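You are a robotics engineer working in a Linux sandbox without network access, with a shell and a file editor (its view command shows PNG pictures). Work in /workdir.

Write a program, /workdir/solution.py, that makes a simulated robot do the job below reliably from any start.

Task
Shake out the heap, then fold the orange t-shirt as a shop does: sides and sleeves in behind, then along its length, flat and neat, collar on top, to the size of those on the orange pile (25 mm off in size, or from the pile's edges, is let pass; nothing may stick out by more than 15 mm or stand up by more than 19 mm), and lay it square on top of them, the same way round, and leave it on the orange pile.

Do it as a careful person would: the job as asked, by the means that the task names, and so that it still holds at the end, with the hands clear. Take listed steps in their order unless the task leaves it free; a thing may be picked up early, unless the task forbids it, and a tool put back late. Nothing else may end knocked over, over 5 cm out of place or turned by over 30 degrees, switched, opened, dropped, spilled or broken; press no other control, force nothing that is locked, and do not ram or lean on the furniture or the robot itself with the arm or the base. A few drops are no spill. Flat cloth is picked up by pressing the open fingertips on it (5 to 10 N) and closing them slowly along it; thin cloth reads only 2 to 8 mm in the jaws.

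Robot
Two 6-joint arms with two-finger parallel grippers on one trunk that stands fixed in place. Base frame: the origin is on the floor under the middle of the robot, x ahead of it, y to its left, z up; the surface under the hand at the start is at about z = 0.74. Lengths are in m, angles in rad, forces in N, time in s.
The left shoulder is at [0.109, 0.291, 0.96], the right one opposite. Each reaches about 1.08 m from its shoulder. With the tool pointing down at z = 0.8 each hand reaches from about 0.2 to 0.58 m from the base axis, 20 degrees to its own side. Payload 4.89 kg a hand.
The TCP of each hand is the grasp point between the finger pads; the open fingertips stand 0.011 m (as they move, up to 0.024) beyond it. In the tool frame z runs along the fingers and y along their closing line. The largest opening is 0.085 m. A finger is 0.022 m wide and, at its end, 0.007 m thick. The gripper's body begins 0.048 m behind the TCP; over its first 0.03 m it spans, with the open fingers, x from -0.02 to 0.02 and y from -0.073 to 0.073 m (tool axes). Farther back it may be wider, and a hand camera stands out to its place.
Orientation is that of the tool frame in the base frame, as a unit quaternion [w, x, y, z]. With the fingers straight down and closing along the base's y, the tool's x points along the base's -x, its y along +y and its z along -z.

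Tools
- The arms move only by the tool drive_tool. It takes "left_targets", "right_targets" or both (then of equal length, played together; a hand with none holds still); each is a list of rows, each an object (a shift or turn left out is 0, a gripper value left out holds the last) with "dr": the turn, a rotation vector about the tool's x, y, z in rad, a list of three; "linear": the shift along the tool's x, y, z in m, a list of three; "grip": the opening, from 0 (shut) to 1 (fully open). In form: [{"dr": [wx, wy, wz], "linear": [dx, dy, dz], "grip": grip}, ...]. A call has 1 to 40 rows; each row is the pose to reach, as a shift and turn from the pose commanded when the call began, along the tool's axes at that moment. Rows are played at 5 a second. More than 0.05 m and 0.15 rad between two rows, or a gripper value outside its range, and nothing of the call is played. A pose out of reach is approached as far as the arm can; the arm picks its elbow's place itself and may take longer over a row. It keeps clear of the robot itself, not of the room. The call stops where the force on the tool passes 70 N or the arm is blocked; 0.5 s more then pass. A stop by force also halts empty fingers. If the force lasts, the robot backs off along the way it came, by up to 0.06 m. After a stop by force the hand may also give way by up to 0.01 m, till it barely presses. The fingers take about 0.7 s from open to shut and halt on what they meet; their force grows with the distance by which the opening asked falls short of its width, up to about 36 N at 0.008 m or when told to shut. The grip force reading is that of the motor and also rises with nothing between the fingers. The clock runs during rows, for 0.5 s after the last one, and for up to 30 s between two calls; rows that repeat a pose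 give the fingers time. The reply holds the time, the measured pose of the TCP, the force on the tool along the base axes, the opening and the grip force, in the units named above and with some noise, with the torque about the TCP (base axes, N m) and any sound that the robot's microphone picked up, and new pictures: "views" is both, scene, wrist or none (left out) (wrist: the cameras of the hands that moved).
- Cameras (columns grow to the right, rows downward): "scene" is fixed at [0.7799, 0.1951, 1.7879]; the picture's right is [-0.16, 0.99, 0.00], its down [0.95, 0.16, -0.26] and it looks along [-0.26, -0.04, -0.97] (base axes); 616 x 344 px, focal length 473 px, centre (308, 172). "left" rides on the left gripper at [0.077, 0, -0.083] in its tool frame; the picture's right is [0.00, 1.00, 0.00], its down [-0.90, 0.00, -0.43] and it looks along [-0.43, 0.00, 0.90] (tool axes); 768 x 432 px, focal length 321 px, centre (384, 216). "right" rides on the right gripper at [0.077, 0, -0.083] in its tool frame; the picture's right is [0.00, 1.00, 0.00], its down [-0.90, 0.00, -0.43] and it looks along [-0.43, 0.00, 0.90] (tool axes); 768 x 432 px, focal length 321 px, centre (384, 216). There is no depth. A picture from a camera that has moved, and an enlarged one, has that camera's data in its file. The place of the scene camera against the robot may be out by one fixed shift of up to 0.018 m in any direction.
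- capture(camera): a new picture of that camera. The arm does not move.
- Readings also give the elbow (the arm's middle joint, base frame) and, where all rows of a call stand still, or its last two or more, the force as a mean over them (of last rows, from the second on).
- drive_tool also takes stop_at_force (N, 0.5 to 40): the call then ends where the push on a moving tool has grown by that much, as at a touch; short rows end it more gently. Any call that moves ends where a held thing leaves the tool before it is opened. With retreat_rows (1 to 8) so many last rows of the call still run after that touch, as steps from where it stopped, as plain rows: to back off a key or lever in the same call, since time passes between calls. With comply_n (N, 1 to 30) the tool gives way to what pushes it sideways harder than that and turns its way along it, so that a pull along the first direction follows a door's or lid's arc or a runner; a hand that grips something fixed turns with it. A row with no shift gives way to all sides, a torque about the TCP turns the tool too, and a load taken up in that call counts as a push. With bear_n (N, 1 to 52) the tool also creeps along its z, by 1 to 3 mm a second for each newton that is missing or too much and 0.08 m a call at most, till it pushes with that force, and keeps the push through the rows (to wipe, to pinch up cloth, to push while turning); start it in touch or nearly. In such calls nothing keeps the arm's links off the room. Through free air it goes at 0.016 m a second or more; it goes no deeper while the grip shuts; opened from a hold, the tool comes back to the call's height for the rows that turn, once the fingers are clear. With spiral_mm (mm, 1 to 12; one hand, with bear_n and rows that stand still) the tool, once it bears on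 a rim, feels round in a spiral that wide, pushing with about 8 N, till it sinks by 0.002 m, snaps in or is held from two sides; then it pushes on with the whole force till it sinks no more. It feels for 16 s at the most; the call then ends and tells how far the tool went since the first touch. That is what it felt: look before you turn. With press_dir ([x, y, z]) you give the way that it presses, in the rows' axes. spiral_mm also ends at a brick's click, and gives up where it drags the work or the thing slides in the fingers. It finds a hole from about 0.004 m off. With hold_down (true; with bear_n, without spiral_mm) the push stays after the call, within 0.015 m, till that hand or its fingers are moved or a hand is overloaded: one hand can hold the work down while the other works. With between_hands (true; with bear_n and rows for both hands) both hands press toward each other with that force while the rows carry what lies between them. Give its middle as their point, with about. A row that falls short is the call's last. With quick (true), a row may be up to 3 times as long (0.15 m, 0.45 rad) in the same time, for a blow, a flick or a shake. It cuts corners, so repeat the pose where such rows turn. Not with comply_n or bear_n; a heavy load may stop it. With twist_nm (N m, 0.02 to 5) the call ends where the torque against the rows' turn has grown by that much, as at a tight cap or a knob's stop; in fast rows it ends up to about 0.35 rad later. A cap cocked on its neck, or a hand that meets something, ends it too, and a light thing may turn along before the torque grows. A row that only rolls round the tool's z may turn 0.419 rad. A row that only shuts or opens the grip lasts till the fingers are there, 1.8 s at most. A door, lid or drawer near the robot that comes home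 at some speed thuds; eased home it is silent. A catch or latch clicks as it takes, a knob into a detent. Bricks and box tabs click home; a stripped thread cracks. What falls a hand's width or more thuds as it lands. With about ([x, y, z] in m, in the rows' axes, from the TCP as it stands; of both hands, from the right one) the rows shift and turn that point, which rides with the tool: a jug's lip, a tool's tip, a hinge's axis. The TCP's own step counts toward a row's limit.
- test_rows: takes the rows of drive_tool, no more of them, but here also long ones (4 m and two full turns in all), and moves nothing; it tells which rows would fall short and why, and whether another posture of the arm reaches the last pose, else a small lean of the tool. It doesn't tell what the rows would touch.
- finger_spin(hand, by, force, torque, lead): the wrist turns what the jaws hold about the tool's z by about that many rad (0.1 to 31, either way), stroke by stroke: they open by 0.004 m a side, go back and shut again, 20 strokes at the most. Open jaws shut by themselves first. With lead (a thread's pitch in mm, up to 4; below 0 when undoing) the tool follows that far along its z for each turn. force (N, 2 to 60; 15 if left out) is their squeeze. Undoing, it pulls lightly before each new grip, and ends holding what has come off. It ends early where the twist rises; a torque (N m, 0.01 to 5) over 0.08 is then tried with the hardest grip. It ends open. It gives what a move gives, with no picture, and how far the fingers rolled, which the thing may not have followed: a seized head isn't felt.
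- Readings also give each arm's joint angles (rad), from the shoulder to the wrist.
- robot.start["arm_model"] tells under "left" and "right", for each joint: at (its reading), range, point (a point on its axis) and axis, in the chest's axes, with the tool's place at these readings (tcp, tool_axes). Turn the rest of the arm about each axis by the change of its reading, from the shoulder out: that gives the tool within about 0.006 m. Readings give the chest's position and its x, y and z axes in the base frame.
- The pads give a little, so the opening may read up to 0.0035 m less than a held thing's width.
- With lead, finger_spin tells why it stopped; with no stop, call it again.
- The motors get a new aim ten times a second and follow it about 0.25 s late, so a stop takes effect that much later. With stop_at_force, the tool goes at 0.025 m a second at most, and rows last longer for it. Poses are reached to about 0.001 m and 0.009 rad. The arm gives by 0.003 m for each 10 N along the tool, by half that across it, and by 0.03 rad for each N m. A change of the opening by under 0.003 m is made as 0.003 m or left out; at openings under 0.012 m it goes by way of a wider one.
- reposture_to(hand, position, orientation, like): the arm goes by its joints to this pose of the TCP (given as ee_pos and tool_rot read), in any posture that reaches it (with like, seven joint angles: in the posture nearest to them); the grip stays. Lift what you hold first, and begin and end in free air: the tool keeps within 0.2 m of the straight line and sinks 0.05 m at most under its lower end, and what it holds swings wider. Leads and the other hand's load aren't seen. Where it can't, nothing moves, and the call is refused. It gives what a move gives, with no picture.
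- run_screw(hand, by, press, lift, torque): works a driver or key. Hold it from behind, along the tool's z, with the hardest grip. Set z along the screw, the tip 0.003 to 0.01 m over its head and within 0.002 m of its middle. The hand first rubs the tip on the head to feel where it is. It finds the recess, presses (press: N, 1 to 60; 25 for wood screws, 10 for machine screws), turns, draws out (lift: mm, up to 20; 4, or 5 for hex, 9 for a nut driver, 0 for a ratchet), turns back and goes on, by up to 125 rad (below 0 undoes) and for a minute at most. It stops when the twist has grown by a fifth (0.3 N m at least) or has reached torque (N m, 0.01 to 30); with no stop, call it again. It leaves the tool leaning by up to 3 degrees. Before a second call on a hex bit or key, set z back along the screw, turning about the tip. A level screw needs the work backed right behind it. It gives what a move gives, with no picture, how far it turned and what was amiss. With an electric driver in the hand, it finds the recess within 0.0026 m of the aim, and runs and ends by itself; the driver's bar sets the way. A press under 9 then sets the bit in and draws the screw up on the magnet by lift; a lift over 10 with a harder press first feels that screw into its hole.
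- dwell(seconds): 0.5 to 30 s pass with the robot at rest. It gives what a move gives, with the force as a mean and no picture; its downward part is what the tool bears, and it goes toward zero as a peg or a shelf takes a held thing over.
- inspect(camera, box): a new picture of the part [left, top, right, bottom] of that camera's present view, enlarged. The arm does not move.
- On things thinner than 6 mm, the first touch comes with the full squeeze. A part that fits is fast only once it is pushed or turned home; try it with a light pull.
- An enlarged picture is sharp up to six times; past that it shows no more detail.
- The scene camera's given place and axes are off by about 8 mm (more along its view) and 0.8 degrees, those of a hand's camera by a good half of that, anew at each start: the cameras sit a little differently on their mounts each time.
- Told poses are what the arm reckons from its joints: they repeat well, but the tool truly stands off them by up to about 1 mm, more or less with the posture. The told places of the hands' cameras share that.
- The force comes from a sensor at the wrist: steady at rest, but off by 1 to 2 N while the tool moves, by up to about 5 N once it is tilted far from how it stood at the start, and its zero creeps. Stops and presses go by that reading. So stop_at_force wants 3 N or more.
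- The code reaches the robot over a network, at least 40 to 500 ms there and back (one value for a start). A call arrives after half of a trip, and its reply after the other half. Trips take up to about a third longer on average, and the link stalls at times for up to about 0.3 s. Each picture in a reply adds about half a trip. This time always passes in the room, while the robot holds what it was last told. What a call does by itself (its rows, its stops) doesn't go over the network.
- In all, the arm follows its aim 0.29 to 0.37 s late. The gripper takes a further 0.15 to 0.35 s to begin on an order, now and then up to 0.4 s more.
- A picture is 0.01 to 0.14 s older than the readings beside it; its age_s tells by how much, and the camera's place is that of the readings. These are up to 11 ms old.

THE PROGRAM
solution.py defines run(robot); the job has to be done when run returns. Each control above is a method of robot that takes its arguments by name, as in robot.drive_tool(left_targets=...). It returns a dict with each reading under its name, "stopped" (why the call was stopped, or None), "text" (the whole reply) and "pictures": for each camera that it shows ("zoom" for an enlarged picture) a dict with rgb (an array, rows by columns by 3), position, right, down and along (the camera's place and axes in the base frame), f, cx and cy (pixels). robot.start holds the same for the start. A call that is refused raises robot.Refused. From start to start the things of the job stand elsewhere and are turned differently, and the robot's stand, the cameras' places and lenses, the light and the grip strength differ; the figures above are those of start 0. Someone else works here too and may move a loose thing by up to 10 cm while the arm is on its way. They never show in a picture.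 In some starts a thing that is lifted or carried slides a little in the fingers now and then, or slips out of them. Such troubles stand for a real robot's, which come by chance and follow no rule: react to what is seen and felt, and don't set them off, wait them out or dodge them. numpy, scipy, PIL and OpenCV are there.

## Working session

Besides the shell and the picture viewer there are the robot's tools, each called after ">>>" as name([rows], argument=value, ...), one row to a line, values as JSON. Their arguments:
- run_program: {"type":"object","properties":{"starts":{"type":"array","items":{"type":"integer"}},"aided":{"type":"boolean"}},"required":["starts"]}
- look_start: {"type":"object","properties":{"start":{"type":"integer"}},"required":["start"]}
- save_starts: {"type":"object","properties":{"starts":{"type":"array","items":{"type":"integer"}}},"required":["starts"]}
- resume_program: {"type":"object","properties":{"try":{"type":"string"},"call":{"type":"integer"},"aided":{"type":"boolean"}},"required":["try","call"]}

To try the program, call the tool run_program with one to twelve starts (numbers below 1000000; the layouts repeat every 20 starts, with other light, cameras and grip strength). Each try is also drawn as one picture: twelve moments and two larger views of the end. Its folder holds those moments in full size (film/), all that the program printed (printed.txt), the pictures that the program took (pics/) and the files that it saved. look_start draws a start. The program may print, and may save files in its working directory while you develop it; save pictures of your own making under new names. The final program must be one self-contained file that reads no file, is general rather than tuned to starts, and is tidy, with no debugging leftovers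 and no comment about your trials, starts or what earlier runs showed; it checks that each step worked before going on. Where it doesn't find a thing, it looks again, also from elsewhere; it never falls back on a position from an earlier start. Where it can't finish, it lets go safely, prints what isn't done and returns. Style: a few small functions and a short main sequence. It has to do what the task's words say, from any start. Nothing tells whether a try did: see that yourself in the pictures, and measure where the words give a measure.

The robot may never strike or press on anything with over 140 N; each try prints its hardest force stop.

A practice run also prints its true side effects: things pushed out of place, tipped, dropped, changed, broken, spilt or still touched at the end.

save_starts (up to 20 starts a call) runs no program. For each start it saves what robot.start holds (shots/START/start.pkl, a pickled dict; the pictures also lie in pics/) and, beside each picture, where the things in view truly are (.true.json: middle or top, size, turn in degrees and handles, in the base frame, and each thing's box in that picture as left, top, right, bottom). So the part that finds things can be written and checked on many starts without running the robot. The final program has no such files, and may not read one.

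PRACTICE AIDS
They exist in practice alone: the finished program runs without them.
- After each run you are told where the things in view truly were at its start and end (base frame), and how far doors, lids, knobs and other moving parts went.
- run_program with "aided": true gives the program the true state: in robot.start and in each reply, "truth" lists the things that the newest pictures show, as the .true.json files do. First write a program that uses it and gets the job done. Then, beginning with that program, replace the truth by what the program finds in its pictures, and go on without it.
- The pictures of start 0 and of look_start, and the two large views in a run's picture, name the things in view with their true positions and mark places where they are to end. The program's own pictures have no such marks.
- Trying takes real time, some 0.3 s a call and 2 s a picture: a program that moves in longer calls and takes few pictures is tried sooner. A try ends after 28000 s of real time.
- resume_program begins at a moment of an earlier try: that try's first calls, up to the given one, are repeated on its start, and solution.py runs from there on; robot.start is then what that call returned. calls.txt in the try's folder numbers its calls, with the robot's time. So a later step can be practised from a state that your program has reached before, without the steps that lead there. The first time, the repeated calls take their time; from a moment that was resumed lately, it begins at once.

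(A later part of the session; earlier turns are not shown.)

>>> run_program(starts=[0,1,2,3,4,5,7,8,12,15,16,17], aided=true)

```text
start 0: the program ran to its end; ended at 296 s after 108 calls; force stops 0; side effects: none; picture: runs/013_start0/film.png
truly, at the start (base frame, m): orange pile top [0.593, 0.326, 0.79], turned -97.0 degrees; orange t-shirt middle [0.6, -0.112, 0.794], its own corners (two of the hem, then the upper outer ends) [[0.518, -0.073, 0.742], [0.543, -0.09, 0.742], [0.512, -0.16, 0.766], [0.523, -0.153, 0.741]], the middle of its top edge [0.63, -0.121, 0.827], 10% lying open; folded orange t-shirt middle [0.586, 0.323, 0.775], turned -96.0 degrees; folded orange t-shirt middle [0.602, 0.32, 0.755], turned -98.0 degrees; polishing cloth middle [0.715, 0.607, 0.759], its own corners [[0.86, 0.567, 0.741], [0.738, 0.556, 0.741], [0.621, 0.708, 0.758], [0.714, 0.569, 0.782]], 23% lying open; shirt board middle [0.593, 0.326, 0.743], turned -97.0 degrees
truly, at the end (base frame, m): orange pile top [0.593, 0.326, 0.79], turned -97.0 degrees; orange t-shirt middle [0.571, 0.324, 0.8], its own corners (two of the hem, then the upper outer ends) [[0.712, 0.377, 0.8], [0.693, 0.259, 0.798], [0.653, 0.325, 0.791], [0.66, 0.34, 0.806]], the middle of its top edge [0.745, 0.286, 0.787], 28% lying open; folded orange t-shirt middle [0.586, 0.323, 0.775], turned -96.0 degrees; folded orange t-shirt middle [0.602, 0.32, 0.755], turned -98.0 degrees

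start 1: the program ran to its end; ended at 248 s after 96 calls; force stops 0; side effects: none; picture: runs/013_start1/film.png
truly, at the start (base frame, m): orange pile top [0.585, 0.332, 0.79], turned -87.0 degrees; orange t-shirt middle [0.616, -0.108, 0.794], its own corners (two of the hem, then the upper outer ends) [[0.698, -0.147, 0.742], [0.673, -0.13, 0.742], [0.704, -0.06, 0.766], [0.693, -0.067, 0.741]], the middle of its top edge [0.586, -0.099, 0.827], 10% lying open; folded orange t-shirt middle [0.579, 0.327, 0.775], turned -86.0 degrees; folded orange t-shirt middle [0.594, 0.336, 0.755], turned -89.0 degrees; shirt board middle [0.585, 0.332, 0.743], turned -87.0 degrees; polishing cloth middle [0.715, 0.607, 0.759], its own corners [[0.86, 0.567, 0.741], [0.738, 0.556, 0.741], [0.621, 0.708, 0.758], [0.714, 0.569, 0.782]], 23% lying open
truly, at the end (base frame, m): orange pile top [0.585, 0.332, 0.79], turned -87.0 degrees; orange t-shirt middle [0.563, 0.325, 0.799], its own corners (two of the hem, then the upper outer ends) [[0.693, 0.381, 0.793], [0.717, 0.288, 0.799], [0.637, 0.33, 0.793], [0.672, 0.34, 0.801]], the middle of its top edge [0.74, 0.326, 0.788], 28% lying open; folded orange t-shirt middle [0.579, 0.327, 0.775], turned -86.0 degrees; folded orange t-shirt middle [0.594, 0.336, 0.755], turned -89.0 degrees

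start 2: the program ran to its end; ended at 305 s after 114 calls; force stops 0; side effects: none; picture: runs/013_start2/film.png
truly, at the start (base frame, m): orange pile top [0.589, 0.296, 0.79], turned -82.0 degrees; orange t-shirt middle [0.616, -0.108, 0.794], its own corners (two of the hem, then the upper outer ends) [[0.698, -0.147, 0.742], [0.673, -0.13, 0.742], [0.704, -0.06, 0.766], [0.693, -0.067, 0.741]], the middle of its top edge [0.586, -0.099, 0.827], 10% lying open; folded orange t-shirt middle [0.583, 0.291, 0.775], turned -80.0 degrees; folded orange t-shirt middle [0.597, 0.306, 0.755], turned -83.0 degrees; shirt board middle [0.589, 0.296, 0.743], turned -82.0 degrees; polishing cloth middle [0.715, 0.607, 0.759], its own corners [[0.86, 0.567, 0.741], [0.738, 0.556, 0.741], [0.621, 0.708, 0.758], [0.714, 0.569, 0.782]], 23% lying open
truly, at the end (base frame, m): orange pile top [0.589, 0.296, 0.79], turned -82.0 degrees; orange t-shirt middle [0.578, -0.193, 0.748], its own corners (two of the hem, then the upper outer ends) [[0.652, 0.157, 0.78], [0.52, 0.141, 0.751], [0.637, -0.381, 0.741], [0.509, -0.339, 0.747]], the middle of its top edge [0.597, -0.502, 0.742], 51% lying open; folded orange t-shirt middle [0.583, 0.292, 0.775], turned -80.0 degrees; folded orange t-shirt middle [0.597, 0.306, 0.755], turned -83.0 degrees; shirt board middle [0.589, 0.296, 0.743], turned -82.0 degrees
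The shirt is not folded.

start 3: the program ran to its end; ended at 190 s after 67 calls; force stops 0; side effects: ts shirt is still touched; picture: runs/013_start3/film.png
truly, at the start (base frame, m): orange pile top [0.578, 0.222, 0.79], turned -83.0 degrees; orange t-shirt middle [0.6, -0.112, 0.794], its own corners (two of the hem, then the upper outer ends) [[0.518, -0.073, 0.742], [0.543, -0.09, 0.742], [0.512, -0.16, 0.766], [0.523, -0.153, 0.741]], the middle of its top edge [0.63, -0.121, 0.827], 10% lying open; folded orange t-shirt middle [0.572, 0.217, 0.775], turned -81.0 degrees; polishing cloth middle [0.715, 0.607, 0.759], its own corners [[0.86, 0.567, 0.741], [0.738, 0.556, 0.741], [0.621, 0.708, 0.758], [0.714, 0.569, 0.782]], 23% lying open; folded orange t-shirt middle [0.586, 0.232, 0.755], turned -84.0 degrees; shirt board middle [0.578, 0.222, 0.743], turned -83.0 degrees
truly, at the end (base frame, m): orange pile top [0.578, 0.222, 0.79], turned -83.0 degrees; orange t-shirt middle [0.557, -0.016, 0.816], its own corners (two of the hem, then the upper outer ends) [[0.571, 0.192, 1.127], [0.623, 0.079, 0.764], [0.688, -0.251, 0.752], [0.446, -0.006, 0.741]], the middle of its top edge [0.66, -0.162, 0.742], 23% lying open; folded orange t-shirt middle [0.572, 0.217, 0.775], turned -81.0 degrees; folded orange t-shirt middle [0.586, 0.232, 0.755], turned -84.0 degrees; shirt board middle [0.578, 0.222, 0.743], turned -83.0 degrees
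The shirt is not folded.

start 4: the program ran to its end; ended at 286 s after 110 calls; force stops 0; side effects: none; picture: runs/013_start4/film.png
truly, at the start (base frame, m): orange pile top [0.579, 0.306, 0.79], turned -80.0 degrees; orange t-shirt middle [0.6, -0.087, 0.784], its own corners (two of the hem, then the upper outer ends) [[0.506, -0.095, 0.743], [0.61, -0.069, 0.742], [0.519, -0.212, 0.752], [0.531, -0.028, 0.741]], the middle of its top edge [0.709, -0.119, 0.744], 12% lying open; folded orange t-shirt middle [0.573, 0.301, 0.775], turned -79.0 degrees; folded orange t-shirt middle [0.586, 0.315, 0.755], turned -81.0 degrees; shirt board middle [0.579, 0.306, 0.743], turned -80.0 degrees; polishing cloth middle [0.715, 0.607, 0.759], its own corners [[0.86, 0.567, 0.741], [0.738, 0.556, 0.741], [0.621, 0.708, 0.758], [0.713, 0.57, 0.782]], 23% lying open
truly, at the end (base frame, m): orange pile top [0.579, 0.306, 0.79], turned -80.0 degrees; orange t-shirt middle [0.554, 0.3, 0.798], its own corners (two of the hem, then the upper outer ends) [[0.674, 0.413, 0.789], [0.711, 0.223, 0.792], [0.636, 0.311, 0.804], [0.643, 0.335, 0.796]], the middle of its top edge [0.73, 0.33, 0.787], 29% lying open; folded orange t-shirt middle [0.573, 0.302, 0.775], turned -79.0 degrees; folded orange t-shirt middle [0.586, 0.315, 0.755], turned -81.0 degrees

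start 5: the program ran to its end; ended at 259 s after 88 calls; force stops 0; side effects: ts shirt is still touched; picture: runs/013_start5/film.png
truly, at the start (base frame, m): orange pile top [0.599, 0.312, 0.79], turned -87.0 degrees; orange t-shirt middle [0.6, -0.112, 0.794], its own corners (two of the hem, then the upper outer ends) [[0.518, -0.073, 0.742], [0.543, -0.09, 0.742], [0.512, -0.16, 0.766], [0.523, -0.153, 0.741]], the middle of its top edge [0.63, -0.121, 0.827], 10% lying open; folded orange t-shirt middle [0.592, 0.307, 0.775], turned -85.0 degrees; folded orange t-shirt middle [0.607, 0.317, 0.755], turned -88.0 degrees; shirt board middle [0.599, 0.312, 0.743], turned -87.0 degrees; polishing cloth middle [0.715, 0.607, 0.759], its own corners [[0.86, 0.567, 0.741], [0.738, 0.556, 0.741], [0.621, 0.708, 0.758], [0.714, 0.569, 0.782]], 23% lying open
truly, at the end (base frame, m): orange pile top [0.598, 0.312, 0.79], turned -87.0 degrees; orange t-shirt middle [0.473, -0.092, 0.757], its own corners (two of the hem, then the upper outer ends) [[0.665, -0.274, 0.753], [0.459, -0.364, 0.741], [0.583, -0.097, 0.753], [0.609, 0.088, 0.741]], the middle of its top edge [0.427, 0.128, 0.779], 40% lying open; folded orange t-shirt middle [0.592, 0.308, 0.775], turned -85.0 degrees; folded orange t-shirt middle [0.607, 0.317, 0.755], turned -88.0 degrees; shirt board middle [0.598, 0.312, 0.743], turned -87.0 degrees
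The shirt is not folded.

start 7: the program ran to its end; ended at 224 s after 85 calls; force stops 0; side effects: none; picture: runs/013_start7/film.png
truly, at the start (base frame, m): orange pile top [0.583, 0.347, 0.79], turned -84.0 degrees; orange t-shirt middle [0.616, -0.132, 0.784], its own corners (two of the hem, then the upper outer ends) [[0.71, -0.124, 0.743], [0.606, -0.151, 0.742], [0.697, -0.007, 0.752], [0.685, -0.192, 0.741]], the middle of its top edge [0.507, -0.101, 0.744], 12% lying open; folded orange t-shirt middle [0.577, 0.342, 0.775], turned -83.0 degrees; folded orange t-shirt middle [0.592, 0.355, 0.755], turned -85.0 degrees; shirt board middle [0.583, 0.347, 0.743], turned -84.0 degrees
truly, at the end (base frame, m): orange pile top [0.583, 0.347, 0.79], turned -84.0 degrees; orange t-shirt middle [0.561, 0.342, 0.801], its own corners (two of the hem, then the upper outer ends) [[0.674, 0.398, 0.811], [0.693, 0.315, 0.799], [0.645, 0.368, 0.809], [0.68, 0.355, 0.804]], the middle of its top edge [0.726, 0.369, 0.787], 28% lying open; folded orange t-shirt middle [0.577, 0.342, 0.775], turned -83.0 degrees; folded orange t-shirt middle [0.592, 0.355, 0.755], turned -85.0 degrees

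start 8: the program ran to its end; ended at 226 s after 79 calls; force stops 0; side effects: ts shirt is still touched; picture: runs/013_start8/film.png
truly, at the start (base frame, m): orange pile top [0.579, 0.269, 0.79], turned -83.0 degrees; orange t-shirt middle [0.6, -0.112, 0.794], its own corners (two of the hem, then the upper outer ends) [[0.518, -0.073, 0.742], [0.543, -0.09, 0.742], [0.512, -0.16, 0.766], [0.523, -0.153, 0.741]], the middle of its top edge [0.63, -0.121, 0.827], 10% lying open; folded orange t-shirt middle [0.574, 0.265, 0.775], turned -82.0 degrees; folded orange t-shirt middle [0.588, 0.279, 0.755], turned -85.0 degrees; shirt board middle [0.579, 0.269, 0.743], turned -83.0 degrees; polishing cloth middle [0.715, 0.607, 0.759], its own corners [[0.86, 0.567, 0.741], [0.738, 0.556, 0.741], [0.621, 0.708, 0.758], [0.714, 0.569, 0.782]], 23% lying open
truly, at the end (base frame, m): orange pile top [0.579, 0.269, 0.79], turned -83.0 degrees; orange t-shirt middle [0.813, -0.192, 0.749], its own corners (two of the hem, then the upper outer ends) [[1.003, -0.496, 0.76], [0.667, -0.277, 0.748], [0.93, 0.194, 0.808], [0.54, -0.348, 0.767]], the middle of its top edge [0.642, -0.004, 0.742], 60% lying open; shirt board middle [0.579, 0.269, 0.743], turned -83.0 degrees; folded orange t-shirt middle [0.574, 0.265, 0.775], turned -82.0 degrees; folded orange t-shirt middle [0.588, 0.279, 0.755], turned -85.0 degrees
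The shirt is not folded.

start 12: the program ran to its end; ended at 211 s after 70 calls; force stops 0; side effects: ts shirt is still touched; picture: runs/013_start12/film.png
truly, at the start (base frame, m): orange pile top [0.597, 0.257, 0.79], turned -100.0 degrees; orange t-shirt middle [0.616, -0.108, 0.794], its own corners (two of the hem, then the upper outer ends) [[0.698, -0.147, 0.742], [0.673, -0.13, 0.742], [0.704, -0.06, 0.766], [0.693, -0.067, 0.741]], the middle of its top edge [0.586, -0.099, 0.827], 10% lying open; folded orange t-shirt middle [0.59, 0.255, 0.775], turned -99.0 degrees; folded orange t-shirt middle [0.606, 0.255, 0.755], turned -101.0 degrees; shirt board middle [0.597, 0.257, 0.743], turned -100.0 degrees; polishing cloth middle [0.715, 0.607, 0.759], its own corners [[0.86, 0.567, 0.741], [0.738, 0.556, 0.741], [0.621, 0.708, 0.758], [0.714, 0.569, 0.782]], 23% lying open
truly, at the end (base frame, m): orange pile top [0.599, 0.257, 0.79], turned -100.0 degrees; orange t-shirt middle [0.749, -0.136, 0.748], its own corners (two of the hem, then the upper outer ends) [[0.952, 0.223, 0.764], [0.618, 0.167, 0.787], [0.435, -0.313, 0.743], [0.791, -0.272, 0.741]], the middle of its top edge [0.735, -0.429, 0.742], 72% lying open; folded orange t-shirt middle [0.59, 0.256, 0.775], turned -99.0 degrees; folded orange t-shirt middle [0.607, 0.255, 0.755], turned -101.0 degrees; shirt board middle [0.599, 0.257, 0.743], turned -100.0 degrees; polishing cloth middle [0.715, 0.607, 0.759], its own corners [[0.86, 0.567, 0.741], [0.738, 0.556, 0.741], [0.621, 0.708, 0.758], [0.714, 0.569, 0.782]], 23% lying open
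The shirt is not folded.

start 15: the program ran to its end; ended at 247 s after 92 calls; force stops 0; side effects: none; picture: runs/013_start15/film.png
truly, at the start (base frame, m): orange pile top [0.577, 0.22, 0.79], turned -95.0 degrees; orange t-shirt middle [0.616, -0.133, 0.784], its own corners (two of the hem, then the upper outer ends) [[0.71, -0.125, 0.743], [0.606, -0.151, 0.742], [0.697, -0.007, 0.752], [0.685, -0.192, 0.741]], the middle of its top edge [0.507, -0.101, 0.744], 12% lying open; folded orange t-shirt middle [0.57, 0.217, 0.775], turned -94.0 degrees; folded orange t-shirt middle [0.587, 0.215, 0.755], turned -96.0 degrees; shirt board middle [0.577, 0.22, 0.743], turned -95.0 degrees
truly, at the end (base frame, m): orange pile top [0.577, 0.22, 0.79], turned -95.0 degrees; orange t-shirt middle [0.552, -0.189, 0.754], its own corners (two of the hem, then the upper outer ends) [[0.615, 0.161, 0.787], [0.48, 0.148, 0.787], [0.611, -0.373, 0.741], [0.512, -0.358, 0.748]], the middle of its top edge [0.532, -0.488, 0.742], 54% lying open; folded orange t-shirt middle [0.57, 0.217, 0.775], turned -94.0 degrees; folded orange t-shirt middle [0.587, 0.215, 0.755], turned -96.0 degrees; shirt board middle [0.577, 0.22, 0.743], turned -95.0 degrees
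The shirt is not folded.

start 16: the program ran to its end; ended at 235 s after 86 calls; force stops 0; side effects: none; picture: runs/013_start16/film.png
truly, at the start (base frame, m): orange pile top [0.572, 0.356, 0.79], turned -94.0 degrees; orange t-shirt middle [0.616, -0.133, 0.784], its own corners (two of the hem, then the upper outer ends) [[0.71, -0.125, 0.743], [0.606, -0.151, 0.742], [0.697, -0.007, 0.752], [0.685, -0.192, 0.741]], the middle of its top edge [0.507, -0.101, 0.744], 12% lying open; folded orange t-shirt middle [0.565, 0.352, 0.775], turned -93.0 degrees; folded orange t-shirt middle [0.582, 0.351, 0.755], turned -96.0 degrees; shirt board middle [0.572, 0.356, 0.743], turned -94.0 degrees; polishing cloth middle [0.715, 0.607, 0.759], its own corners [[0.86, 0.567, 0.741], [0.738, 0.556, 0.741], [0.621, 0.708, 0.758], [0.714, 0.569, 0.782]], 23% lying open
truly, at the end (base frame, m): orange pile top [0.573, 0.356, 0.79], turned -94.0 degrees; orange t-shirt middle [0.565, 0.356, 0.798], its own corners (two of the hem, then the upper outer ends) [[0.727, 0.466, 0.794], [0.682, 0.293, 0.796], [0.663, 0.344, 0.792], [0.659, 0.379, 0.796]], the middle of its top edge [0.747, 0.329, 0.787], 30% lying open; folded orange t-shirt middle [0.566, 0.352, 0.775], turned -93.0 degrees; folded orange t-shirt middle [0.583, 0.352, 0.755], turned -96.0 degrees

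start 17: the program ran to its end; ended at 211 s after 86 calls; force stops 0; side effects: none; picture: runs/013_start17/film.png
truly, at the start (base frame, m): orange pile top [0.567, 0.266, 0.79], turned -90.0 degrees; orange t-shirt middle [0.616, -0.133, 0.784], its own corners (two of the hem, then the upper outer ends) [[0.71, -0.125, 0.743], [0.606, -0.151, 0.742], [0.697, -0.007, 0.752], [0.685, -0.192, 0.741]], the middle of its top edge [0.507, -0.101, 0.744], 12% lying open; folded orange t-shirt middle [0.561, 0.262, 0.775], turned -89.0 degrees; folded orange t-shirt middle [0.578, 0.267, 0.755], turned -92.0 degrees; shirt board middle [0.567, 0.266, 0.743], turned -90.0 degrees; polishing cloth middle [0.715, 0.607, 0.759], its own corners [[0.86, 0.567, 0.741], [0.738, 0.556, 0.741], [0.621, 0.708, 0.758], [0.714, 0.569, 0.782]], 23% lying open
truly, at the end (base frame, m): orange pile top [0.567, 0.266, 0.79], turned -90.0 degrees; orange t-shirt middle [0.543, 0.263, 0.798], its own corners (two of the hem, then the upper outer ends) [[0.674, 0.279, 0.795], [0.697, 0.194, 0.794], [0.624, 0.257, 0.79], [0.661, 0.253, 0.791]], the middle of its top edge [0.718, 0.259, 0.787], 28% lying open; folded orange t-shirt middle [0.561, 0.262, 0.775], turned -89.0 degrees; folded orange t-shirt middle [0.578, 0.267, 0.755], turned -92.0 degrees
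```

```bash
cd /workdir; cp solution.py keep_013.py; for s in 0 1 2 3 4 5 7 8 12 15 16 17; do r=runs/013_start$s; echo "== $s $(head -1 $r/log.txt | cut -d'{' -f2)"; awk '/^\[/{t=$2} /^# (hang |diag|TROUBLE|pinched|taut|strip \[|Trace)/{printf "%s %s | ", t, substr($0,3,120)} END{print ""}' $r/log.txt | sed "s/np.float64//g; s/'//g; s/length //g; s/pinched //g; s/left/L/g; s/right/R/g"; done
```

```text
== 0 'span': 0.15, 'roll': 0.28, 'side': 0.75}
t=22.6] hang R 0.508 | t=38.9] {L: 3.8} | t=44.6] hang L 0.745 | t=64.9] {R: 6.2} | t=79.5] taut 0.778 [0.0, 0.2, 0.4, 0.8, 1.5] | t=91.1] diag 1.0 133.713 1 False [0.391 0.272] | t=107.1] {R: 4.7} | t=114.8] hang R 0.745 | t=134.8] {L: 6.9} | t=144.5] taut 0.718 [0.0, 1.4] | t=156.4] diag 0.963 136.467 1 True [0.354 0.243] | t=167.0] {R: 4.3} | t=179.0] taut 0.582 [0.0, 0.4, 1.0, 2.3] | t=201.5] {L: 5.5, R: 5.4} | t=212.7] taut 0.615 [0.0, 0.5, 0.6, 0.6, 1.0] | t=234.5] {L: 4.7, R: 4.7} | t=239.6] taut 0.594 [0.0, 0.7, 2.4] | t=258.4] strip [0.273 0.272 0.271] [ 0.604 -0.508] [ 0.6   -0.136] 90.561 | t=258.4] strip [0.276 0.271 0.266] [ 0.601 -0.515] [ 0.597 -0.143] 90.707 | t=270.5] {L: 7.8, R: 9.5} | 
== 1 'span': 0.18, 'roll': 0, 'side': 0.75}
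t=20.8] hang R 0.616 | t=39.8] {L: 6.6} | t=45.0] hang L 0.676 | t=64.0] {R: 6.5} | t=69.8] hang R 0.745 | t=85.9] {L: 4.9} | t=100.8] taut 0.779 [0.0, 0.4, 0.4, 0.3, 0.9] | t=111.7] diag 1.0 134.51 1 True [0.388 0.267] | t=126.5] {R: 4.5} | t=137.0] taut 0.618 [0.0, 0.1, 0.0, 0.6, 1.2] | t=158.4] {L: 4.9, R: 5.0} | t=166.7] taut 0.611 [0.0, 0.2, 0.6, 1.1] | t=187.8] {L: 4.6, R: 5.7} | t=192.2] taut 0.599 [0.0, 0.7, 1.9] | t=209.3] strip [0.271 0.258 0.247] [ 0.602 -0.492] [ 0.585 -0.12 ] 92.598 | t=209.3] strip [0.274 0.257 0.242] [ 0.599 -0.501] [ 0.581 -0.129] 92.818 | t=223.3] {L: 8.3, R: 7.1} | 
== 2 'span': 0.18, 'roll': 0.28, 'side': 0.65}
t=21.8] hang R 0.598 | t=42.3] {L: 5.2} | t=47.9] hang L 0.701 | t=55.4] TROUBLE Refused(the controller broke the call off; the robot may have moved) | t=69.3] hang L 0.701 | t=89.4] {R: 4.3} | t=105.0] taut 0.735 [0.0, 0.4, 0.3, 0.9, 1.6] | t=116.4] diag 0.741 126.003 1 False [0.374 0.279] | t=132.8] {R: 4.4} | t=138.3] hang R 0.742 | t=157.8] {L: 4.3} | t=168.8] taut 0.739 [0.0, 0.6, 1.7] | t=180.3] diag 0.907 133.759 1 True [0.36  0.213] | t=194.7] {R: 5.2} | t=204.3] taut 0.605 [0.0, 0.0, 0.6, 1.7] | t=225.6] {L: 5.2, R: 4.5} | t=234.4] taut 0.61 [0.0, 0.3, 0.6, 1.4] | t=256.0] {L: 4.4, R: 5.0} | t=260.8] taut 0.602 [0.0, 0.3, 1.6] | t=278.0] strip [0.262 0.269 0.274] [ 0.571 -0.521] [ 0.572 -0.149] 89.799 | t=278.0] strip [0.266 0.266 0.265] [ 0.586 -0.528] [ 0.588 -0.155] 89.721 | t=288.8] {L: 0.8, R: 0.8} | t=297.1] {L: 0.8, R: 0.8} | t=304.8] {L: 0.7, R: 0.8} | t=304.8] TROUBLE Trouble(the cloth could not be up) | 
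== 3 'span': 0.15, 'roll': 0, 'side': 0.85}
t=23.3] hang R 0.522 | t=43.3] {L: 5.8} | t=50.3] hang L 0.724 | t=69.4] {R: 7.8} | t=84.7] taut 0.738 [0.0, 0.6, 0.8, 1.7] | t=95.9] diag 0.784 180.976 -1 False [-0.004 -0.428] | t=106.7] {R: 3.4} | t=115.6] {R: 4.2} | t=121.4] hang R 0.688 | t=139.8] {L: 5.4} | t=151.1] taut 0.679 [0.0, 0.7, 1.3] | t=163.2] diag 0.556 144.85 1 False [0.498 0.069] | t=178.3] {R: 2.3} | t=187.2] {R: 3.5} | t=190.2] TROUBLE Trouble(stopped in row 9 (R hand): the held thing L the tool; the commanded pose is now the measured one | 
== 4 'span': 0.18, 'roll': 0, 'side': 0.85}
t=21.0] hang R 0.37 | t=46.0] {R: 4.2} | t=49.9] hang R 0.745 | t=65.5] {L: 3.5} | t=74.2] {L: 4.9} | t=83.1] taut 0.721 [0.0, 1.1] | t=94.1] diag 0.833 118.433 1 False [0.412 0.233] | t=108.8] {R: 4.6} | t=114.0] hang R 0.745 | t=128.3] {L: 3.8} | t=140.4] taut 0.738 [0.0, 0.6, 1.1] | t=153.5] diag 1.0 137.562 1 True [0.352 0.213] | t=169.0] {R: 4.2} | t=178.8] taut 0.607 [0.0, 0.6, 1.0, 1.3] | t=199.0] {L: 5.3, R: 4.9} | t=207.5] taut 0.605 [0.0, 0.4, 0.5, 1.3] | t=228.7] {L: 4.9, R: 4.9} | t=233.2] taut 0.599 [0.0, 0.4, 2.1] | t=250.4] strip [0.276 0.265 0.255] [ 0.598 -0.524] [ 0.583 -0.152] 92.277 | t=250.4] strip [0.279 0.264 0.251] [ 0.591 -0.524] [ 0.576 -0.152] 92.245 | t=261.5] {L: 8.2, R: 8.4} | 
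== 5 'span': 0.15, 'roll': 0, 'side': 0.65}
t=23.7] hang R 0.454 | t=49.4] {R: 5.7} | t=55.1] hang R 0.742 | t=64.0] TROUBLE Refused(the controller broke the call off; the robot may have moved) | t=79.7] hang R 0.745 | t=94.5] {L: 8.7} | t=104.4] taut 0.715 [0.0, 2.5] | t=116.8] diag 0.63 96.54 1 False [0.478 0.246] | t=128.7] {R: 4.0} | t=134.6] hang R 0.685 | t=151.5] {L: 5.0} | t=163.0] taut 0.68 [0.0, 0.4, 1.1] | t=175.0] diag 0.731 87.95 1 False [0.668 0.204] | t=186.2] {R: 4.0} | t=192.0] hang R 0.712 | t=213.2] {L: 4.3} | t=225.3] taut 0.706 [0.0, 0.8, 1.8] | t=237.5] diag 0.553 89.436 1 False [0.585 0.185] | t=248.9] {R: 3.0} | t=258.6] {R: 4.7} | t=258.6] TROUBLE Trouble(dev time limit) | 
== 7 'span': 0.15, 'roll': 0.28, 'side': 0.65}
t=21.1] hang R 0.436 | t=46.1] {R: 4.8} | t=51.0] hang R 0.745 | t=70.2] {L: 8.3} | t=79.2] taut 0.72 [0.0, 1.1] | t=90.2] diag 1.0 135.023 1 True [0.372 0.247] | t=104.5] {R: 5.2} | t=112.1] taut 0.578 [0.0, 0.3, 1.1] | t=132.8] {L: 5.0, R: 4.5} | t=143.0] taut 0.617 [0.0, 0.4, 0.5, 0.9, 2.2] | t=165.4] {L: 5.0, R: 4.5} | t=170.0] taut 0.589 [0.0, 0.5, 1.9] | t=187.3] strip [0.271 0.255 0.241] [ 0.588 -0.481] [ 0.566 -0.11 ] 93.407 | t=187.3] strip [0.273 0.254 0.239] [ 0.595 -0.489] [ 0.575 -0.117] 93.058 | t=199.6] {L: 8.2, R: 7.3} | 
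== 8 'span': 0.18, 'roll': 0.28, 'side': 0.75}
t=21.8] hang R 0.559 | t=40.8] {L: 5.8} | t=46.1] hang L 0.62 | t=53.8] TROUBLE Refused(the controller broke the call off; the robot may have moved) | t=67.8] hang L 0.62 | t=82.7] {R: 7.4} | t=88.0] hang R 0.64 | t=102.8] {L: 3.8} | t=108.2] hang L 0.745 | t=126.9] {R: 4.9} | t=138.2] taut 0.739 [0.0, 0.2, 1.4] | t=149.5] diag 0.684 273.726 -1 False [ 0.612 -0.54 ] | t=165.8] {R: 4.2} | t=171.2] hang R 0.745 | t=190.1] {L: 4.5} | t=201.1] taut 0.738 [0.0, 1.0, 2.1] | t=211.4] diag 0.889 319.231 1 True [ 0.979 -0.597] | t=226.0] {R: 5.3} | t=226.0] TROUBLE Trouble(dev time limit) | 
== 12 'span': 0.15, 'roll': 0.28, 'side': 0.75}
t=23.7] hang R 0.622 | t=44.9] {L: 4.6} | t=52.4] hang L 0.718 | t=72.7] {R: 5.8} | t=90.8] taut 0.755 [0.2, 0.0, 0.2, 0.4, 1.2] | t=102.8] diag 1.0 134.643 1 False [0.376 0.236] | t=114.6] {R: 4.2} | t=122.1] hang R 0.745 | t=142.8] {L: 6.5} | t=152.8] taut 0.717 [0.0, 1.2] | t=164.8] diag 1.0 135.593 1 True [0.376 0.19 ] | t=179.8] {R: 6.2} | t=188.2] taut 0.585 [0.0, 1.0, 1.4] | t=210.3] TROUBLE Trouble(stopped in row 6 (L hand): the held thing L the tool; the commanded pose is now the measured one | 
== 15 'span': 0.18, 'roll': 0.28, 'side': 0.85}
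t=23.8] hang R 0.415 | t=45.8] {R: 4.5} | t=50.1] hang R 0.745 | t=58.5] TROUBLE Refused(the controller broke the call off; the robot may have moved) | t=71.7] hang R 0.745 | t=91.7] {L: 7.9} | t=101.7] taut 0.72 [0.0, 1.6] | t=113.9] diag 0.942 133.098 1 True [0.331 0.153] | t=125.1] {R: 4.4} | t=133.9] taut 0.551 [0.0, 0.9, 1.3] | t=156.9] {L: 4.5, R: 4.9} | t=168.6] taut 0.62 [0.2, 0.0, 0.6, 0.0, 0.3] | t=191.1] {L: 4.2, R: 4.5} | t=198.1] taut 0.596 [0.1, 0.0, 0.8, 2.4] | t=217.5] strip [0.28  0.279 0.278] [ 0.549 -0.517] [ 0.558 -0.145] 88.714 | t=217.5] strip [0.284 0.277 0.271] [ 0.541 -0.513] [ 0.554 -0.142] 88.004 | t=228.4] {L: 0.8, R: 0.7} | t=236.8] {L: 0.8, R: 0.7} | t=246.5] {L: 0.8, R: 0.8} | t=246.5] TROUBLE Trouble(the cloth could not be up) | 
== 16 'span': 0.18, 'roll': 0, 'side': 0.75}
t=23.3] hang R 0.439 | t=47.5] {R: 6.2} | t=51.7] hang R 0.745 | t=71.7] {L: 5.6} | t=81.3] taut 0.719 [0.0, 1.0] | t=93.2] diag 0.889 129.384 1 True [0.405 0.233] | t=104.4] {R: 4.0} | t=114.5] taut 0.605 [0.0, 0.2, 0.8, 2.1] | t=135.7] {L: 4.9, R: 5.6} | t=147.1] taut 0.631 [0.0, 0.2, 0.5, 0.8, 1.5] | t=169.9] {L: 4.4, R: 5.9} | t=175.0] taut 0.602 [0.0, 0.3, 1.4] | t=194.4] strip [0.268 0.273 0.277] [ 0.594 -0.488] [ 0.591 -0.116] 90.479 | t=194.4] strip [0.272 0.27  0.269] [ 0.588 -0.509] [ 0.584 -0.136] 90.535 | t=208.0] {L: 6.7, R: 7.0} | 
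== 17 'span': 0.15, 'roll': 0, 'side': 0.75}
t=21.1] hang R 0.436 | t=40.6] {R: 4.8} | t=44.6] hang R 0.745 | t=59.2] {L: 5.2} | t=69.8] taut 0.738 [0.0, 0.5, 1.5] | t=81.1] diag 0.981 134.417 1 True [0.373 0.213] | t=92.5] {R: 4.7} | t=100.3] taut 0.58 [0.0, 0.2, 1.0] | t=120.7] {L: 4.8, R: 5.2} | t=130.9] taut 0.621 [0.5, 0.0, 0.0, 0.3, 0.8] | t=152.8] {L: 4.2, R: 4.9} | t=157.5] taut 0.588 [0.0, 1.0, 1.9] | t=174.3] strip [0.255 0.251 0.248] [ 0.539 -0.464] [ 0.53  -0.089] 91.347 | t=174.3] strip [0.257 0.248 0.24 ] [ 0.536 -0.475] [ 0.528 -0.103] 91.22 | t=187.8] {L: 9.6, R: 7.5} | 
```

```bash
cd /workdir && python fin.py 013 all final
```

```text
(no output)
```

View /workdir/v/a.png

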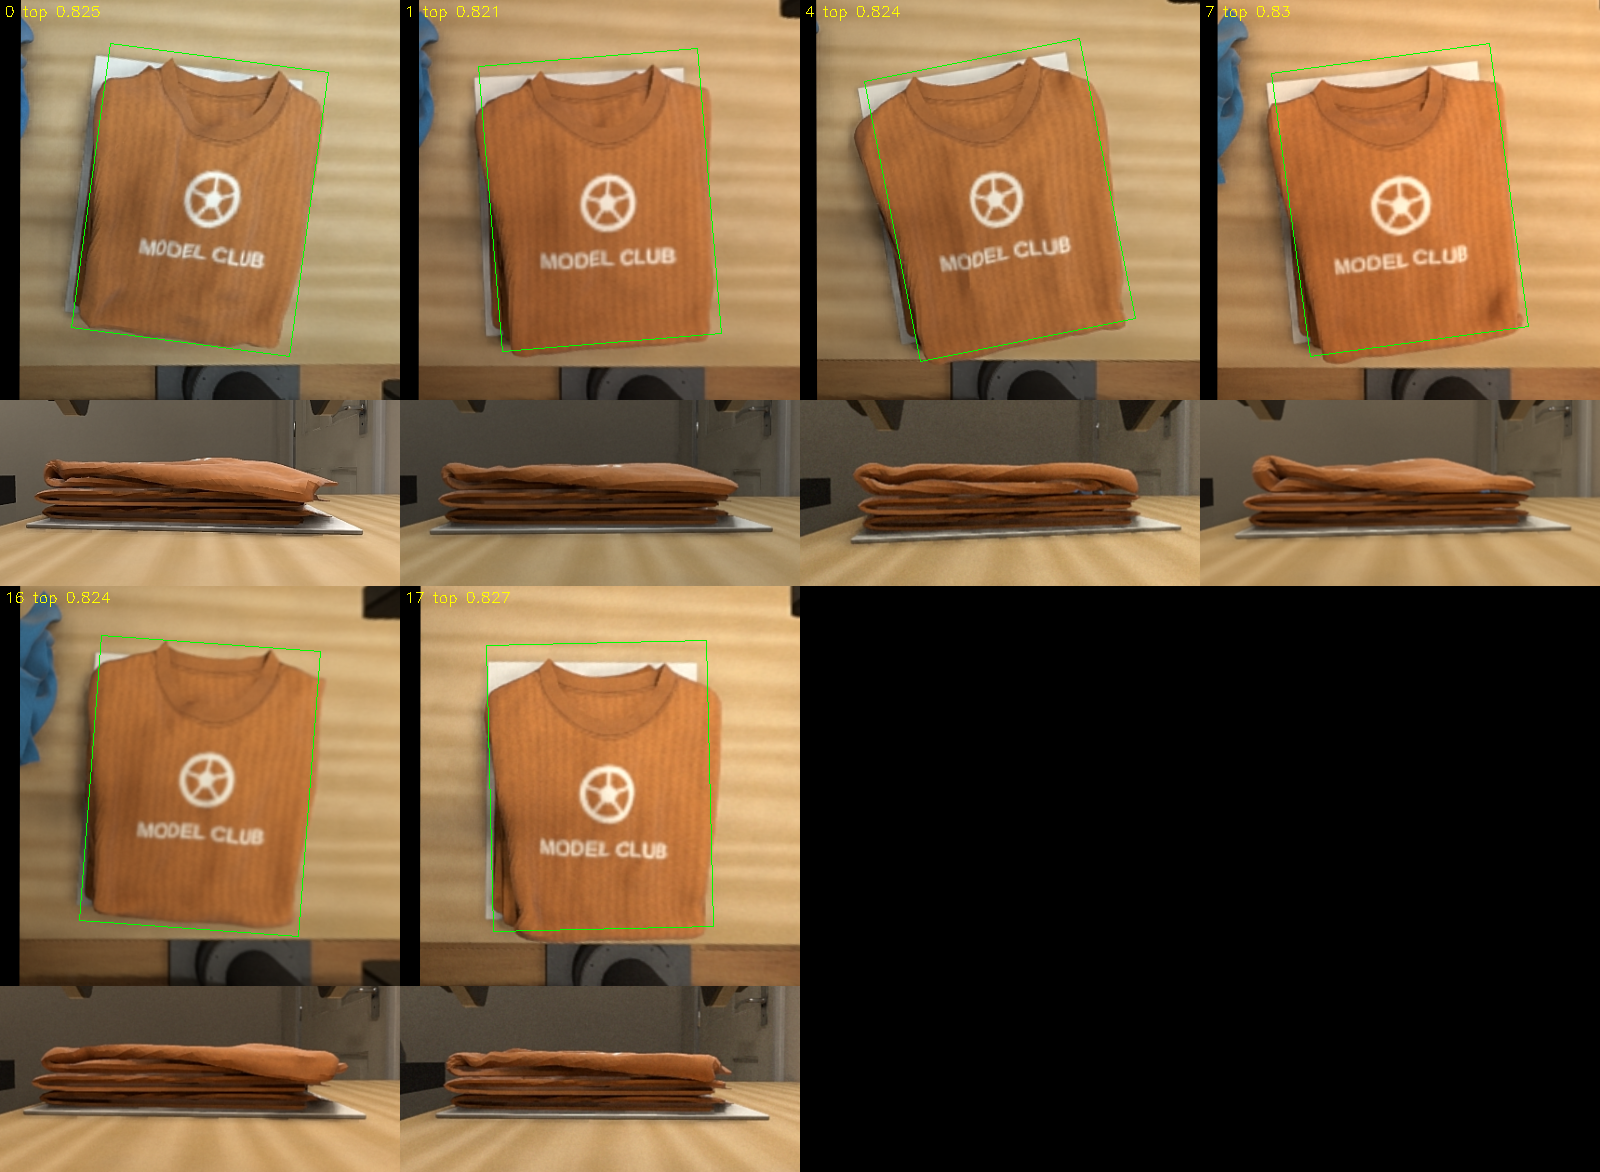

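```bash
cd /workdir && grep -v "      own" runs/013_start2/log.txt | sed -n '/# strip \[/,$p' | cut -c1-220 | head -24; echo; grep -v "      own" runs/013_start15/log.txt | sed -n '/# strip \[/,$p' | cut -c1-220 | head -14; echo; grep -v "      own" runs/013_start15/log.txt | head -42 | cut -c1-200; grep -n "broke\|refus" -i runs/013_start15/calls.txt | cut -c1-300
```

```text
# strip [0.262 0.269 0.274] [ 0.571 -0.521] [ 0.572 -0.149] 89.799
# chart 12
# front [ 0.611 -0.526] 93.991
# side -1 [-152, -151, -150, -148, -146, -145, -144, -142, -140, -139, -137, -134, -133, -132, -130, -129, -127, -126, -126, -126]
# side 1 [113, 114, 117, 119, 120, 122, 123, 125, 126, 127, 129, 131, 133, 134, 134, 135, 137, 138, 140, 142]
# strip [0.266 0.266 0.265] [ 0.586 -0.528] [ 0.588 -0.155] 89.721
[6279 t=280.6] l [0.659, 0.004, 1.066] F[-0.3, -0.4, 0.5] g84.7/0 r [0.502, -0.258, 1.061] F[0.6, -0.1, 0.4] g85.1/0   t: 280.6
left_ee_pos: [0.6587, 0.0035, 1.0661]
left_tool_rot: [-0.001, 0.968, -0.245, -0.051]
left_ft_force: [-0.3, -0.4, 0.5]
left_ft_torque: [0.04, -0.03, 0.04]
left_finger_gap: 0.0847
left_finger_force: 0.0
left_joint angles: [0.417, 0.627, 0.0, 0.911, 1.436, 1.555, 3.063]
left_elbow: [0.285, 0.3
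[6281 t=282.3] l [0.659, 0.002, 1.061] F[-0.3, -0.4, 0.3] g76.8/0 r [0.498, -0.222, 0.984] F[0.7, 0.1, 0.6] g77.1/0   t: 282.3
left_ee_pos: [0.6592, 0.0017, 1.0613]
left_tool_rot: [-0.001, 0.968, -0.245, -0.051]
left_ft_force: [-0.3, -0.4, 0.3]
left_ft_torque: [0.03, -0.01, 0.03]
left_finger_gap: 0.0768
left_finger_force: 0.0
left_joint angles: [0.421, 0.63, 0.0, 0.918, 1.449, 1.555, 3.065]
left_elbow: [0.286, 0.31

# strip [0.28  0.279 0.278] [ 0.549 -0.517] [ 0.558 -0.145] 88.714
# chart 10
# front [ 0.534 -0.513] 89.467
# side -1 [-138, -135, -133, -131, -129, -127, -128, -126, -126, -125, -125, -124, -123, -120, -119, -120, -121, -123, -124, -124]
# side 1 [151, 152, 153, 153, 152, 152, 152, 152, 152, 151, 151, 152, 153, 154, 154, 154, 156, 156, 157, 157, 158]
# strip [0.284 0.277 0.271] [ 0.541 -0.513] [ 0.554 -0.142] 88.004
[4616 t=220.3] l [0.636, -0.005, 1.066] F[0.4, 0.5, 0.1] g85.1/0 r [0.481, -0.246, 1.06] F[0.1, -0.2, 0.3] g84.7/0   t: 220.3
left_ee_pos: [0.6357, -0.0046, 1.0664]
left_tool_rot: [-0.003, 0.965, -0.259, -0.05]
left_ft_force: [0.4, 0.5, 0.1]
left_ft_torque: [-0.08, 0.05, 0.0]
left_finger_gap: 0.0851
left_finger_force: 0.0
left_joint angles: [0.443, 0.585, 0.0, 0.979, 1.464, 1.559, 3.06]

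# variant 0.51320.283 {'span': 0.18, 'roll': 0.28, 'side': 0.85}
[7 t=2.2] l [0.6, 0.42, 1.25] F[0.2, -0.2, 0.1] g85.1/0 r [0.62, -0.48, 1.25] F[0.6, 0.4, -0.5] g85.1/0  PIC 
# looked
# one pile [0.578 0.216] -95.575 0.808
# pile [0.578 0.216] -95.575
[11 t=4.4] l [0.578, 0.296, 1.25] F[-0.2, 0.3, 0.0] g85.1/0 r [0.62, -0.48, 1.25] F[0.1, 0.6, 0.2] g85.1/0  PIC 
# looked
[27 t=7.7] l [0.579, 0.137, 1.25] F[0.4, 0.8, 0.3] g85.1/0 r [0.62, -0.48, 1.25] F[-0.1, 0.4, -0.2] g85.1/0  PIC 
# looked
[31 t=9.9] l [0.578, 0.217, 1.2] F[0.3, 0.1, 0.5] g85.1/0 r [0.62, -0.48, 1.25] F[-0.1, 0.8, 0.1] g85.1/0   
      true folded orange t-shirt [0.57, 0.217, 0.775] -94.0
# one pile [0.58  0.214] -94.936 0.762
# one pile [0.576 0.219] -94.704 0.679
# pile [0.578 0.217] -94.82
[38 t=12.3] l [0.6, 0.42, 1.251] F[-0.1, 0.3, 0.6] g85.1/0 r [0.62, -0.48, 1.25] F[-1.3, 0.5, -0.2] g85.1/0  PIC 
# looked
# chart 1
# bench 0.356 -0.534
# heap [ 0.618 -0.113] [ 0.618 -0.144]
[40 t=14.3] l [0.6, 0.42, 1.251] F[0.7, 0.2, 0.2] g85.1/0 r [0.619, -0.144, 0.941] F[0.0, 0.5, 0.2] g59.2/0   
      true shirt board [0.577, 0.22, 0.743] -95.0
[151 t=16.0] l [0.6, 0.42, 1.251] F[0.5, 0.2, 0.3] g85.1/0 r [0.618, -0.143, 0.811] F[-0.2, -0.5, 2.9] g59.2/0   
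[405 t=20.3] l [0.601, 0.42, 1.251] F[0.5, 0.1, 0.4] g85.1/0 r [0.618, -0.143, 0.817] F[0.0, -0.1, -0.3] g6.8/20   
# grabbed
[573 t=23.8] l [0.499, 0.24, 1.02] F[0.1, -0.9, 1.1] g85.1/0 r [0.562, -0.121, 1.45] F[2.1, 0.8, -1.8] g6.4/19   
# hang right length 0.415
[756 t=28.6] l [0.559, -0.14, 0.929] F[0.2, 0.4, -0.1] g85.1/0 r [0.561, -0.44, 0.985] F[1.1, 2.1, -0.7] g6.4/18  PIC 
# chart 2
# tip [ 0.495 -0.151] [ 0.501 -0.172]
[888 t=31.2] l [0.561, 0.279, 1.151] F[0.1, 0.3, 0.3] g85.1/0 r [0.56, -0.38, 0.86] F[0.3, -0.5, 0.7] g6.4/18   
[990 t=34.2] l [0.561, 0.28, 1.151] F[0.1, 0.0, -0.3] g85.1/0 r [0.56, -0.38, 0.96] F[0.4, -0.1, -0.8] g29.3/0   
[1014 t=35.9] l [0.561, 0.28, 1.151] F[0.1, 0.6, -0.2] g85.1/0 r [0.5, -0.172, 0.834] F[-0.3, 0.4, 0.1] g42.5/0   
[1024 t=37.2] l [0.561, 0.28, 1.151] F[0.1, 0.5, -0.4] g85.1/0 r [0.501, -0.173, 0.774] F[0.1, -0.2, -0.4] g42.5/0   
[1223 t=43.7] l [0.561, 0.28, 1.151] F[0.1, 0.2, -0.4] g85.1/0 r [0.496, -0.172, 0.766] F[1.1, -0.9, 8.0] g3.5/32   
[1264 t=45.8] l [0.561, 0.28, 1.151] F[-0.4, 0.2, -0.5] g85.1/0 r [0.495, -0.172, 0.779] F[-0.1, -0.3, -0.5] g3.5/32  PIC 
# pinched {'right': 4.5}
[1339 t=50.1] l [0.5, 0.24, 1.02] F[-0.4, -0.4, 1.0] g85.1/0 r [0.557, -0.12, 1.661] F[2.6, 3.2, -0.6] g3.3/32   
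# hang right length 0.745
[1396 t=54.8] l [0.558, -0.14, 0.93] F[0.2, 0.6, 0.1] g85.1/0 r [0.557, -0.44, 1.316] F[2.2, 2.4, -0.6] g3.3/32  PIC 
# chart 3
# tip [ 0.507 -0.108] [ 0.508 -0.129]
[1461 t=57.2] l [0.508, -0.13, 0.834] F[0.4, 0.0, 0.1] g43.1/0 r [0.557, -0.44, 1.316] F[2.4, 3.2, -0.4] g3.3/32   
```

```bash
cd /workdir && sed -n 1,40p runs/013_start15/calls.txt | cut -c1-200; grep -v "      own" runs/013_start15/log.txt | sed -n 42,62p | cut -c1-200; echo; grep -v "      own" runs/013_start12/log.txt | tail -12 | cut -c1-420; echo;  grep -v "      own" runs/013_start3/log.txt | tail -14 | cut -c1-300
```

```text
1 2.2 s drive_tool
2 4.4 s drive_tool
3 7.7 s drive_tool
4 9.9 s drive_tool
5 12.3 s drive_tool
6 14.3 s drive_tool
7 16.0 s drive_tool
8 20.3 s drive_tool
9 23.8 s drive_tool
10 24.0 s capture
11 28.6 s drive_tool
12 31.2 s drive_tool
13 34.2 s drive_tool
14 35.9 s drive_tool
15 37.2 s drive_tool
16 43.7 s drive_tool
17 45.8 s drive_tool
18 50.1 s drive_tool
19 50.3 s capture
20 54.8 s drive_tool
21 57.2 s drive_tool
22 58.5 s drive_tool
23 71.7 s drive_tool
24 71.9 s capture
25 76.1 s drive_tool
26 78.5 s drive_tool
27 79.9 s drive_tool
28 89.6 s drive_tool
29 91.7 s drive_tool
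30 95.4 s drive_tool
31 98.3 s drive_tool
32 100.0 s drive_tool
33 101.7 s drive_tool
34 103.8 s drive_tool
35 108.3 s drive_tool
36 111.6 s drive_tool
37 113.9 s drive_tool
38 116.4 s drive_tool
39 117.7 s drive_tool
40 123.0 s drive_tool
[1461 t=57.2] l [0.508, -0.13, 0.834] F[0.4, 0.0, 0.1] g43.1/0 r [0.557, -0.44, 1.316] F[2.4, 3.2, -0.4] g3.3/32   
[1516 t=58.5] l [0.508, -0.129, 0.774] F[0.2, 0.4, 0.7] g43.1/0 r [0.557, -0.44, 1.316] F[2.3, 2.8, -0.6] g3.3/32   
# TROUBLE Refused('the controller broke the call off; the robot may have moved')
[2199 t=71.7] l [0.502, 0.24, 1.013] F[-0.2, -0.3, 0.9] g85.1/0 r [0.559, -0.12, 1.66] F[2.7, 2.8, -1.2] g3.3/32   
# hang right length 0.745
[2384 t=76.1] l [0.559, -0.141, 0.932] F[-0.1, 0.5, -0.2] g85.1/0 r [0.56, -0.44, 1.316] F[1.5, 2.7, -0.2] g3.3/32  PIC 
# chart 4
# tip [ 0.507 -0.103] [ 0.508 -0.125]
[2468 t=78.5] l [0.508, -0.124, 0.834] F[-0.1, -0.2, 0.3] g42.5/0 r [0.56, -0.44, 1.316] F[2.2, 2.7, -0.8] g3.3/32   
[2515 t=79.9] l [0.507, -0.124, 0.774] F[0.0, 0.4, -0.1] g42.5/0 r [0.56, -0.44, 1.316] F[2.2, 3.1, -1.0] g3.3/32   
[2773 t=89.6] l [0.513, -0.125, 0.769] F[-2.0, -0.9, 8.0] g7.9/8 r [0.56, -0.44, 1.316] F[2.3, 3.0, -0.7] g3.3/32   
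[2796 t=91.7] l [0.513, -0.124, 0.78] F[0.3, 0.0, 0.1] g7.7/6 r [0.56, -0.44, 1.316] F[2.3, 2.8, -1.0] g3.3/32  PIC 
# pinched {'left': 7.9}
[2843 t=95.4] l [0.537, 0.077, 1.26] F[0.2, -2.1, -0.4] g7.3/5 r [0.536, -0.624, 1.26] F[0.4, 2.0, -0.4] g3.3/32  PIC 
# hanging
[2892 t=98.3] l [0.538, 0.077, 1.259] F[0.4, -1.5, -1.1] g7.3/6 r [0.536, -0.623, 1.261] F[-0.5, 2.4, -0.5] g3.3/32   
[2912 t=100.0] l [0.538, 0.078, 1.259] F[0.4, -1.5, -0.8] g7.3/5 r [0.536, -0.624, 1.26] F[0.1, 1.1, -0.2] g3.3/32   
[2930 t=101.7] l [0.538, 0.087, 1.259] F[0.0, -3.2, -0.8] g7.3/5 r [0.536, -0.633, 1.26] F[-0.4, 3.3, -1.1] g3.3/32   
# taut 0.72 [0.0, 1.6]
[2961 t=103.8] l [0.89, 0.096, 1.231] F[0.4, -4.1, -0.9] g7.3/5 r [0.89, -0.624, 1.231] F[1.0, 2.5, -0.2] g3.3/32   
[3028 t=108.3] l [0.381, 0.099, 0.862] F[0.3, -2.4, -0.4] g6.8/4 r [0.38, -0.624, 0.818] F[-0.4, 2.5, -0.2] g3.3/32  PIC 

[6029 t=199.9] l [0.619, 0.09, 1.25] F[0.3, -0.3, 0.1] g85.3/0 r [0.621, -0.463, 1.25] F[-0.4, 0.3, -0.5] g85.3/0  PIC 
# looked
# chart 7
# front [ 0.736 -0.447] 88.554
# side -1 [-202, -197, -193, -188, -184, -179, -175]
# fold line -0.135 -0.032 [-0.136  0.065] [-0.032  0.635] [ 0.601 -0.379] [0.719 0.189] 0.785
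[6031 t=202.4] l [0.719, 0.188, 0.875] F[0.9, -0.3, 0.0] g64.5/0 r [0.601, -0.379, 0.829] F[-0.5, -0.3, 0.1] g64.0/0   
[6034 t=203.6] l [0.72, 0.188, 0.814] F[0.4, -0.1, 0.1] g64.5/0 r [0.602, -0.378, 0.77] F[-0.7, -0.2, 0.7] g64.0/0   
[6082 t=208.5] l [0.749, 0.182, 0.806] F[-0.1, -0.1, 8.0] g0.0/11 r [0.631, -0.384, 0.766] F[-2.1, 0.5, 6.9] g4.0/21   
      true shirt board [0.599, 0.257, 0.743] -100.0
[6105 t=210.3] l [0.749, 0.182, 0.817] F[0.3, 0.2, -0.4] g0.0/17 r [0.631, -0.384, 0.778] F[-0.3, -0.4, -0.6] g4.0/22 stopped in row 6 (left hand): the held thing left the tool; the commanded pose is now the measured one PIC 
# TROUBLE Trouble('stopped in row 6 (left hand): the held thing left the tool; the commanded pose is now the measured one')

# chart 6
# diag 0.556 144.85 1 False [0.498 0.069]
[4057 t=165.7] l [0.931, 0.114, 0.819] F[-0.4, -0.6, 0.0] g3.4/28 r [0.931, -0.127, 0.835] F[0.0, -0.9, 0.0] g42.2/0   
[4074 t=166.9] l [0.93, 0.114, 0.819] F[0.2, -0.9, 0.0] g3.4/29 r [0.93, -0.129, 0.774] F[1.1, -0.1, 2.0] g42.6/0   
[4286 t=176.4] l [0.93, 0.114, 0.819] F[0.4, -2.3, -0.5] g3.4/30 r [0.931, -0.123, 0.772] F[1.1, -0.9, 6.4] g1.9/27   
[4407 t=178.3] l [0.93, 0.114, 0.819] F[-0.1, -1.3, -0.1] g3.4/29 r [0.931, -0.123, 0.782] F[0.6, 0.4, 0.3] g1.5/27  PIC 
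# pinched {'right': 2.3}
[4478 t=180.1] l [0.93, 0.114, 0.819] F[-0.1, -0.4, 0.2] g3.4/29 r [0.93, -0.125, 0.832] F[0.5, 0.0, -0.1] g55.1/0   
[4527 t=181.2] l [0.93, 0.114, 0.819] F[-0.1, 0.0, 0.6] g3.4/29 r [0.931, -0.126, 0.772] F[0.2, -1.0, 2.1] g55.1/0   
[4735 t=185.3] l [0.93, 0.114, 0.819] F[-0.3, -1.1, -0.3] g3.4/29 r [0.932, -0.117, 0.772] F[1.6, -1.0, 8.1] g4.2/5   
[4792 t=187.2] l [0.93, 0.114, 0.819] F[-0.3, -0.3, -0.2] g3.4/29 r [0.932, -0.118, 0.783] F[0.4, -0.4, 0.0] g3.4/5  PIC 
# pinched {'right': 3.5}
[4952 t=190.2] l [0.56, 0.209, 1.15] F[-0.3, 0.1, 1.7] g2.7/29 r [0.56, -0.19, 1.25] F[0.4, -1.6, 0.4] g0.0/23 stopped in row 9 (right hand): the held thing left the tool; the commanded pose is now the measured one  
# TROUBLE Trouble('stopped in row 9 (right hand): the held thing left the tool; the commanded pose is now the measured one')
```

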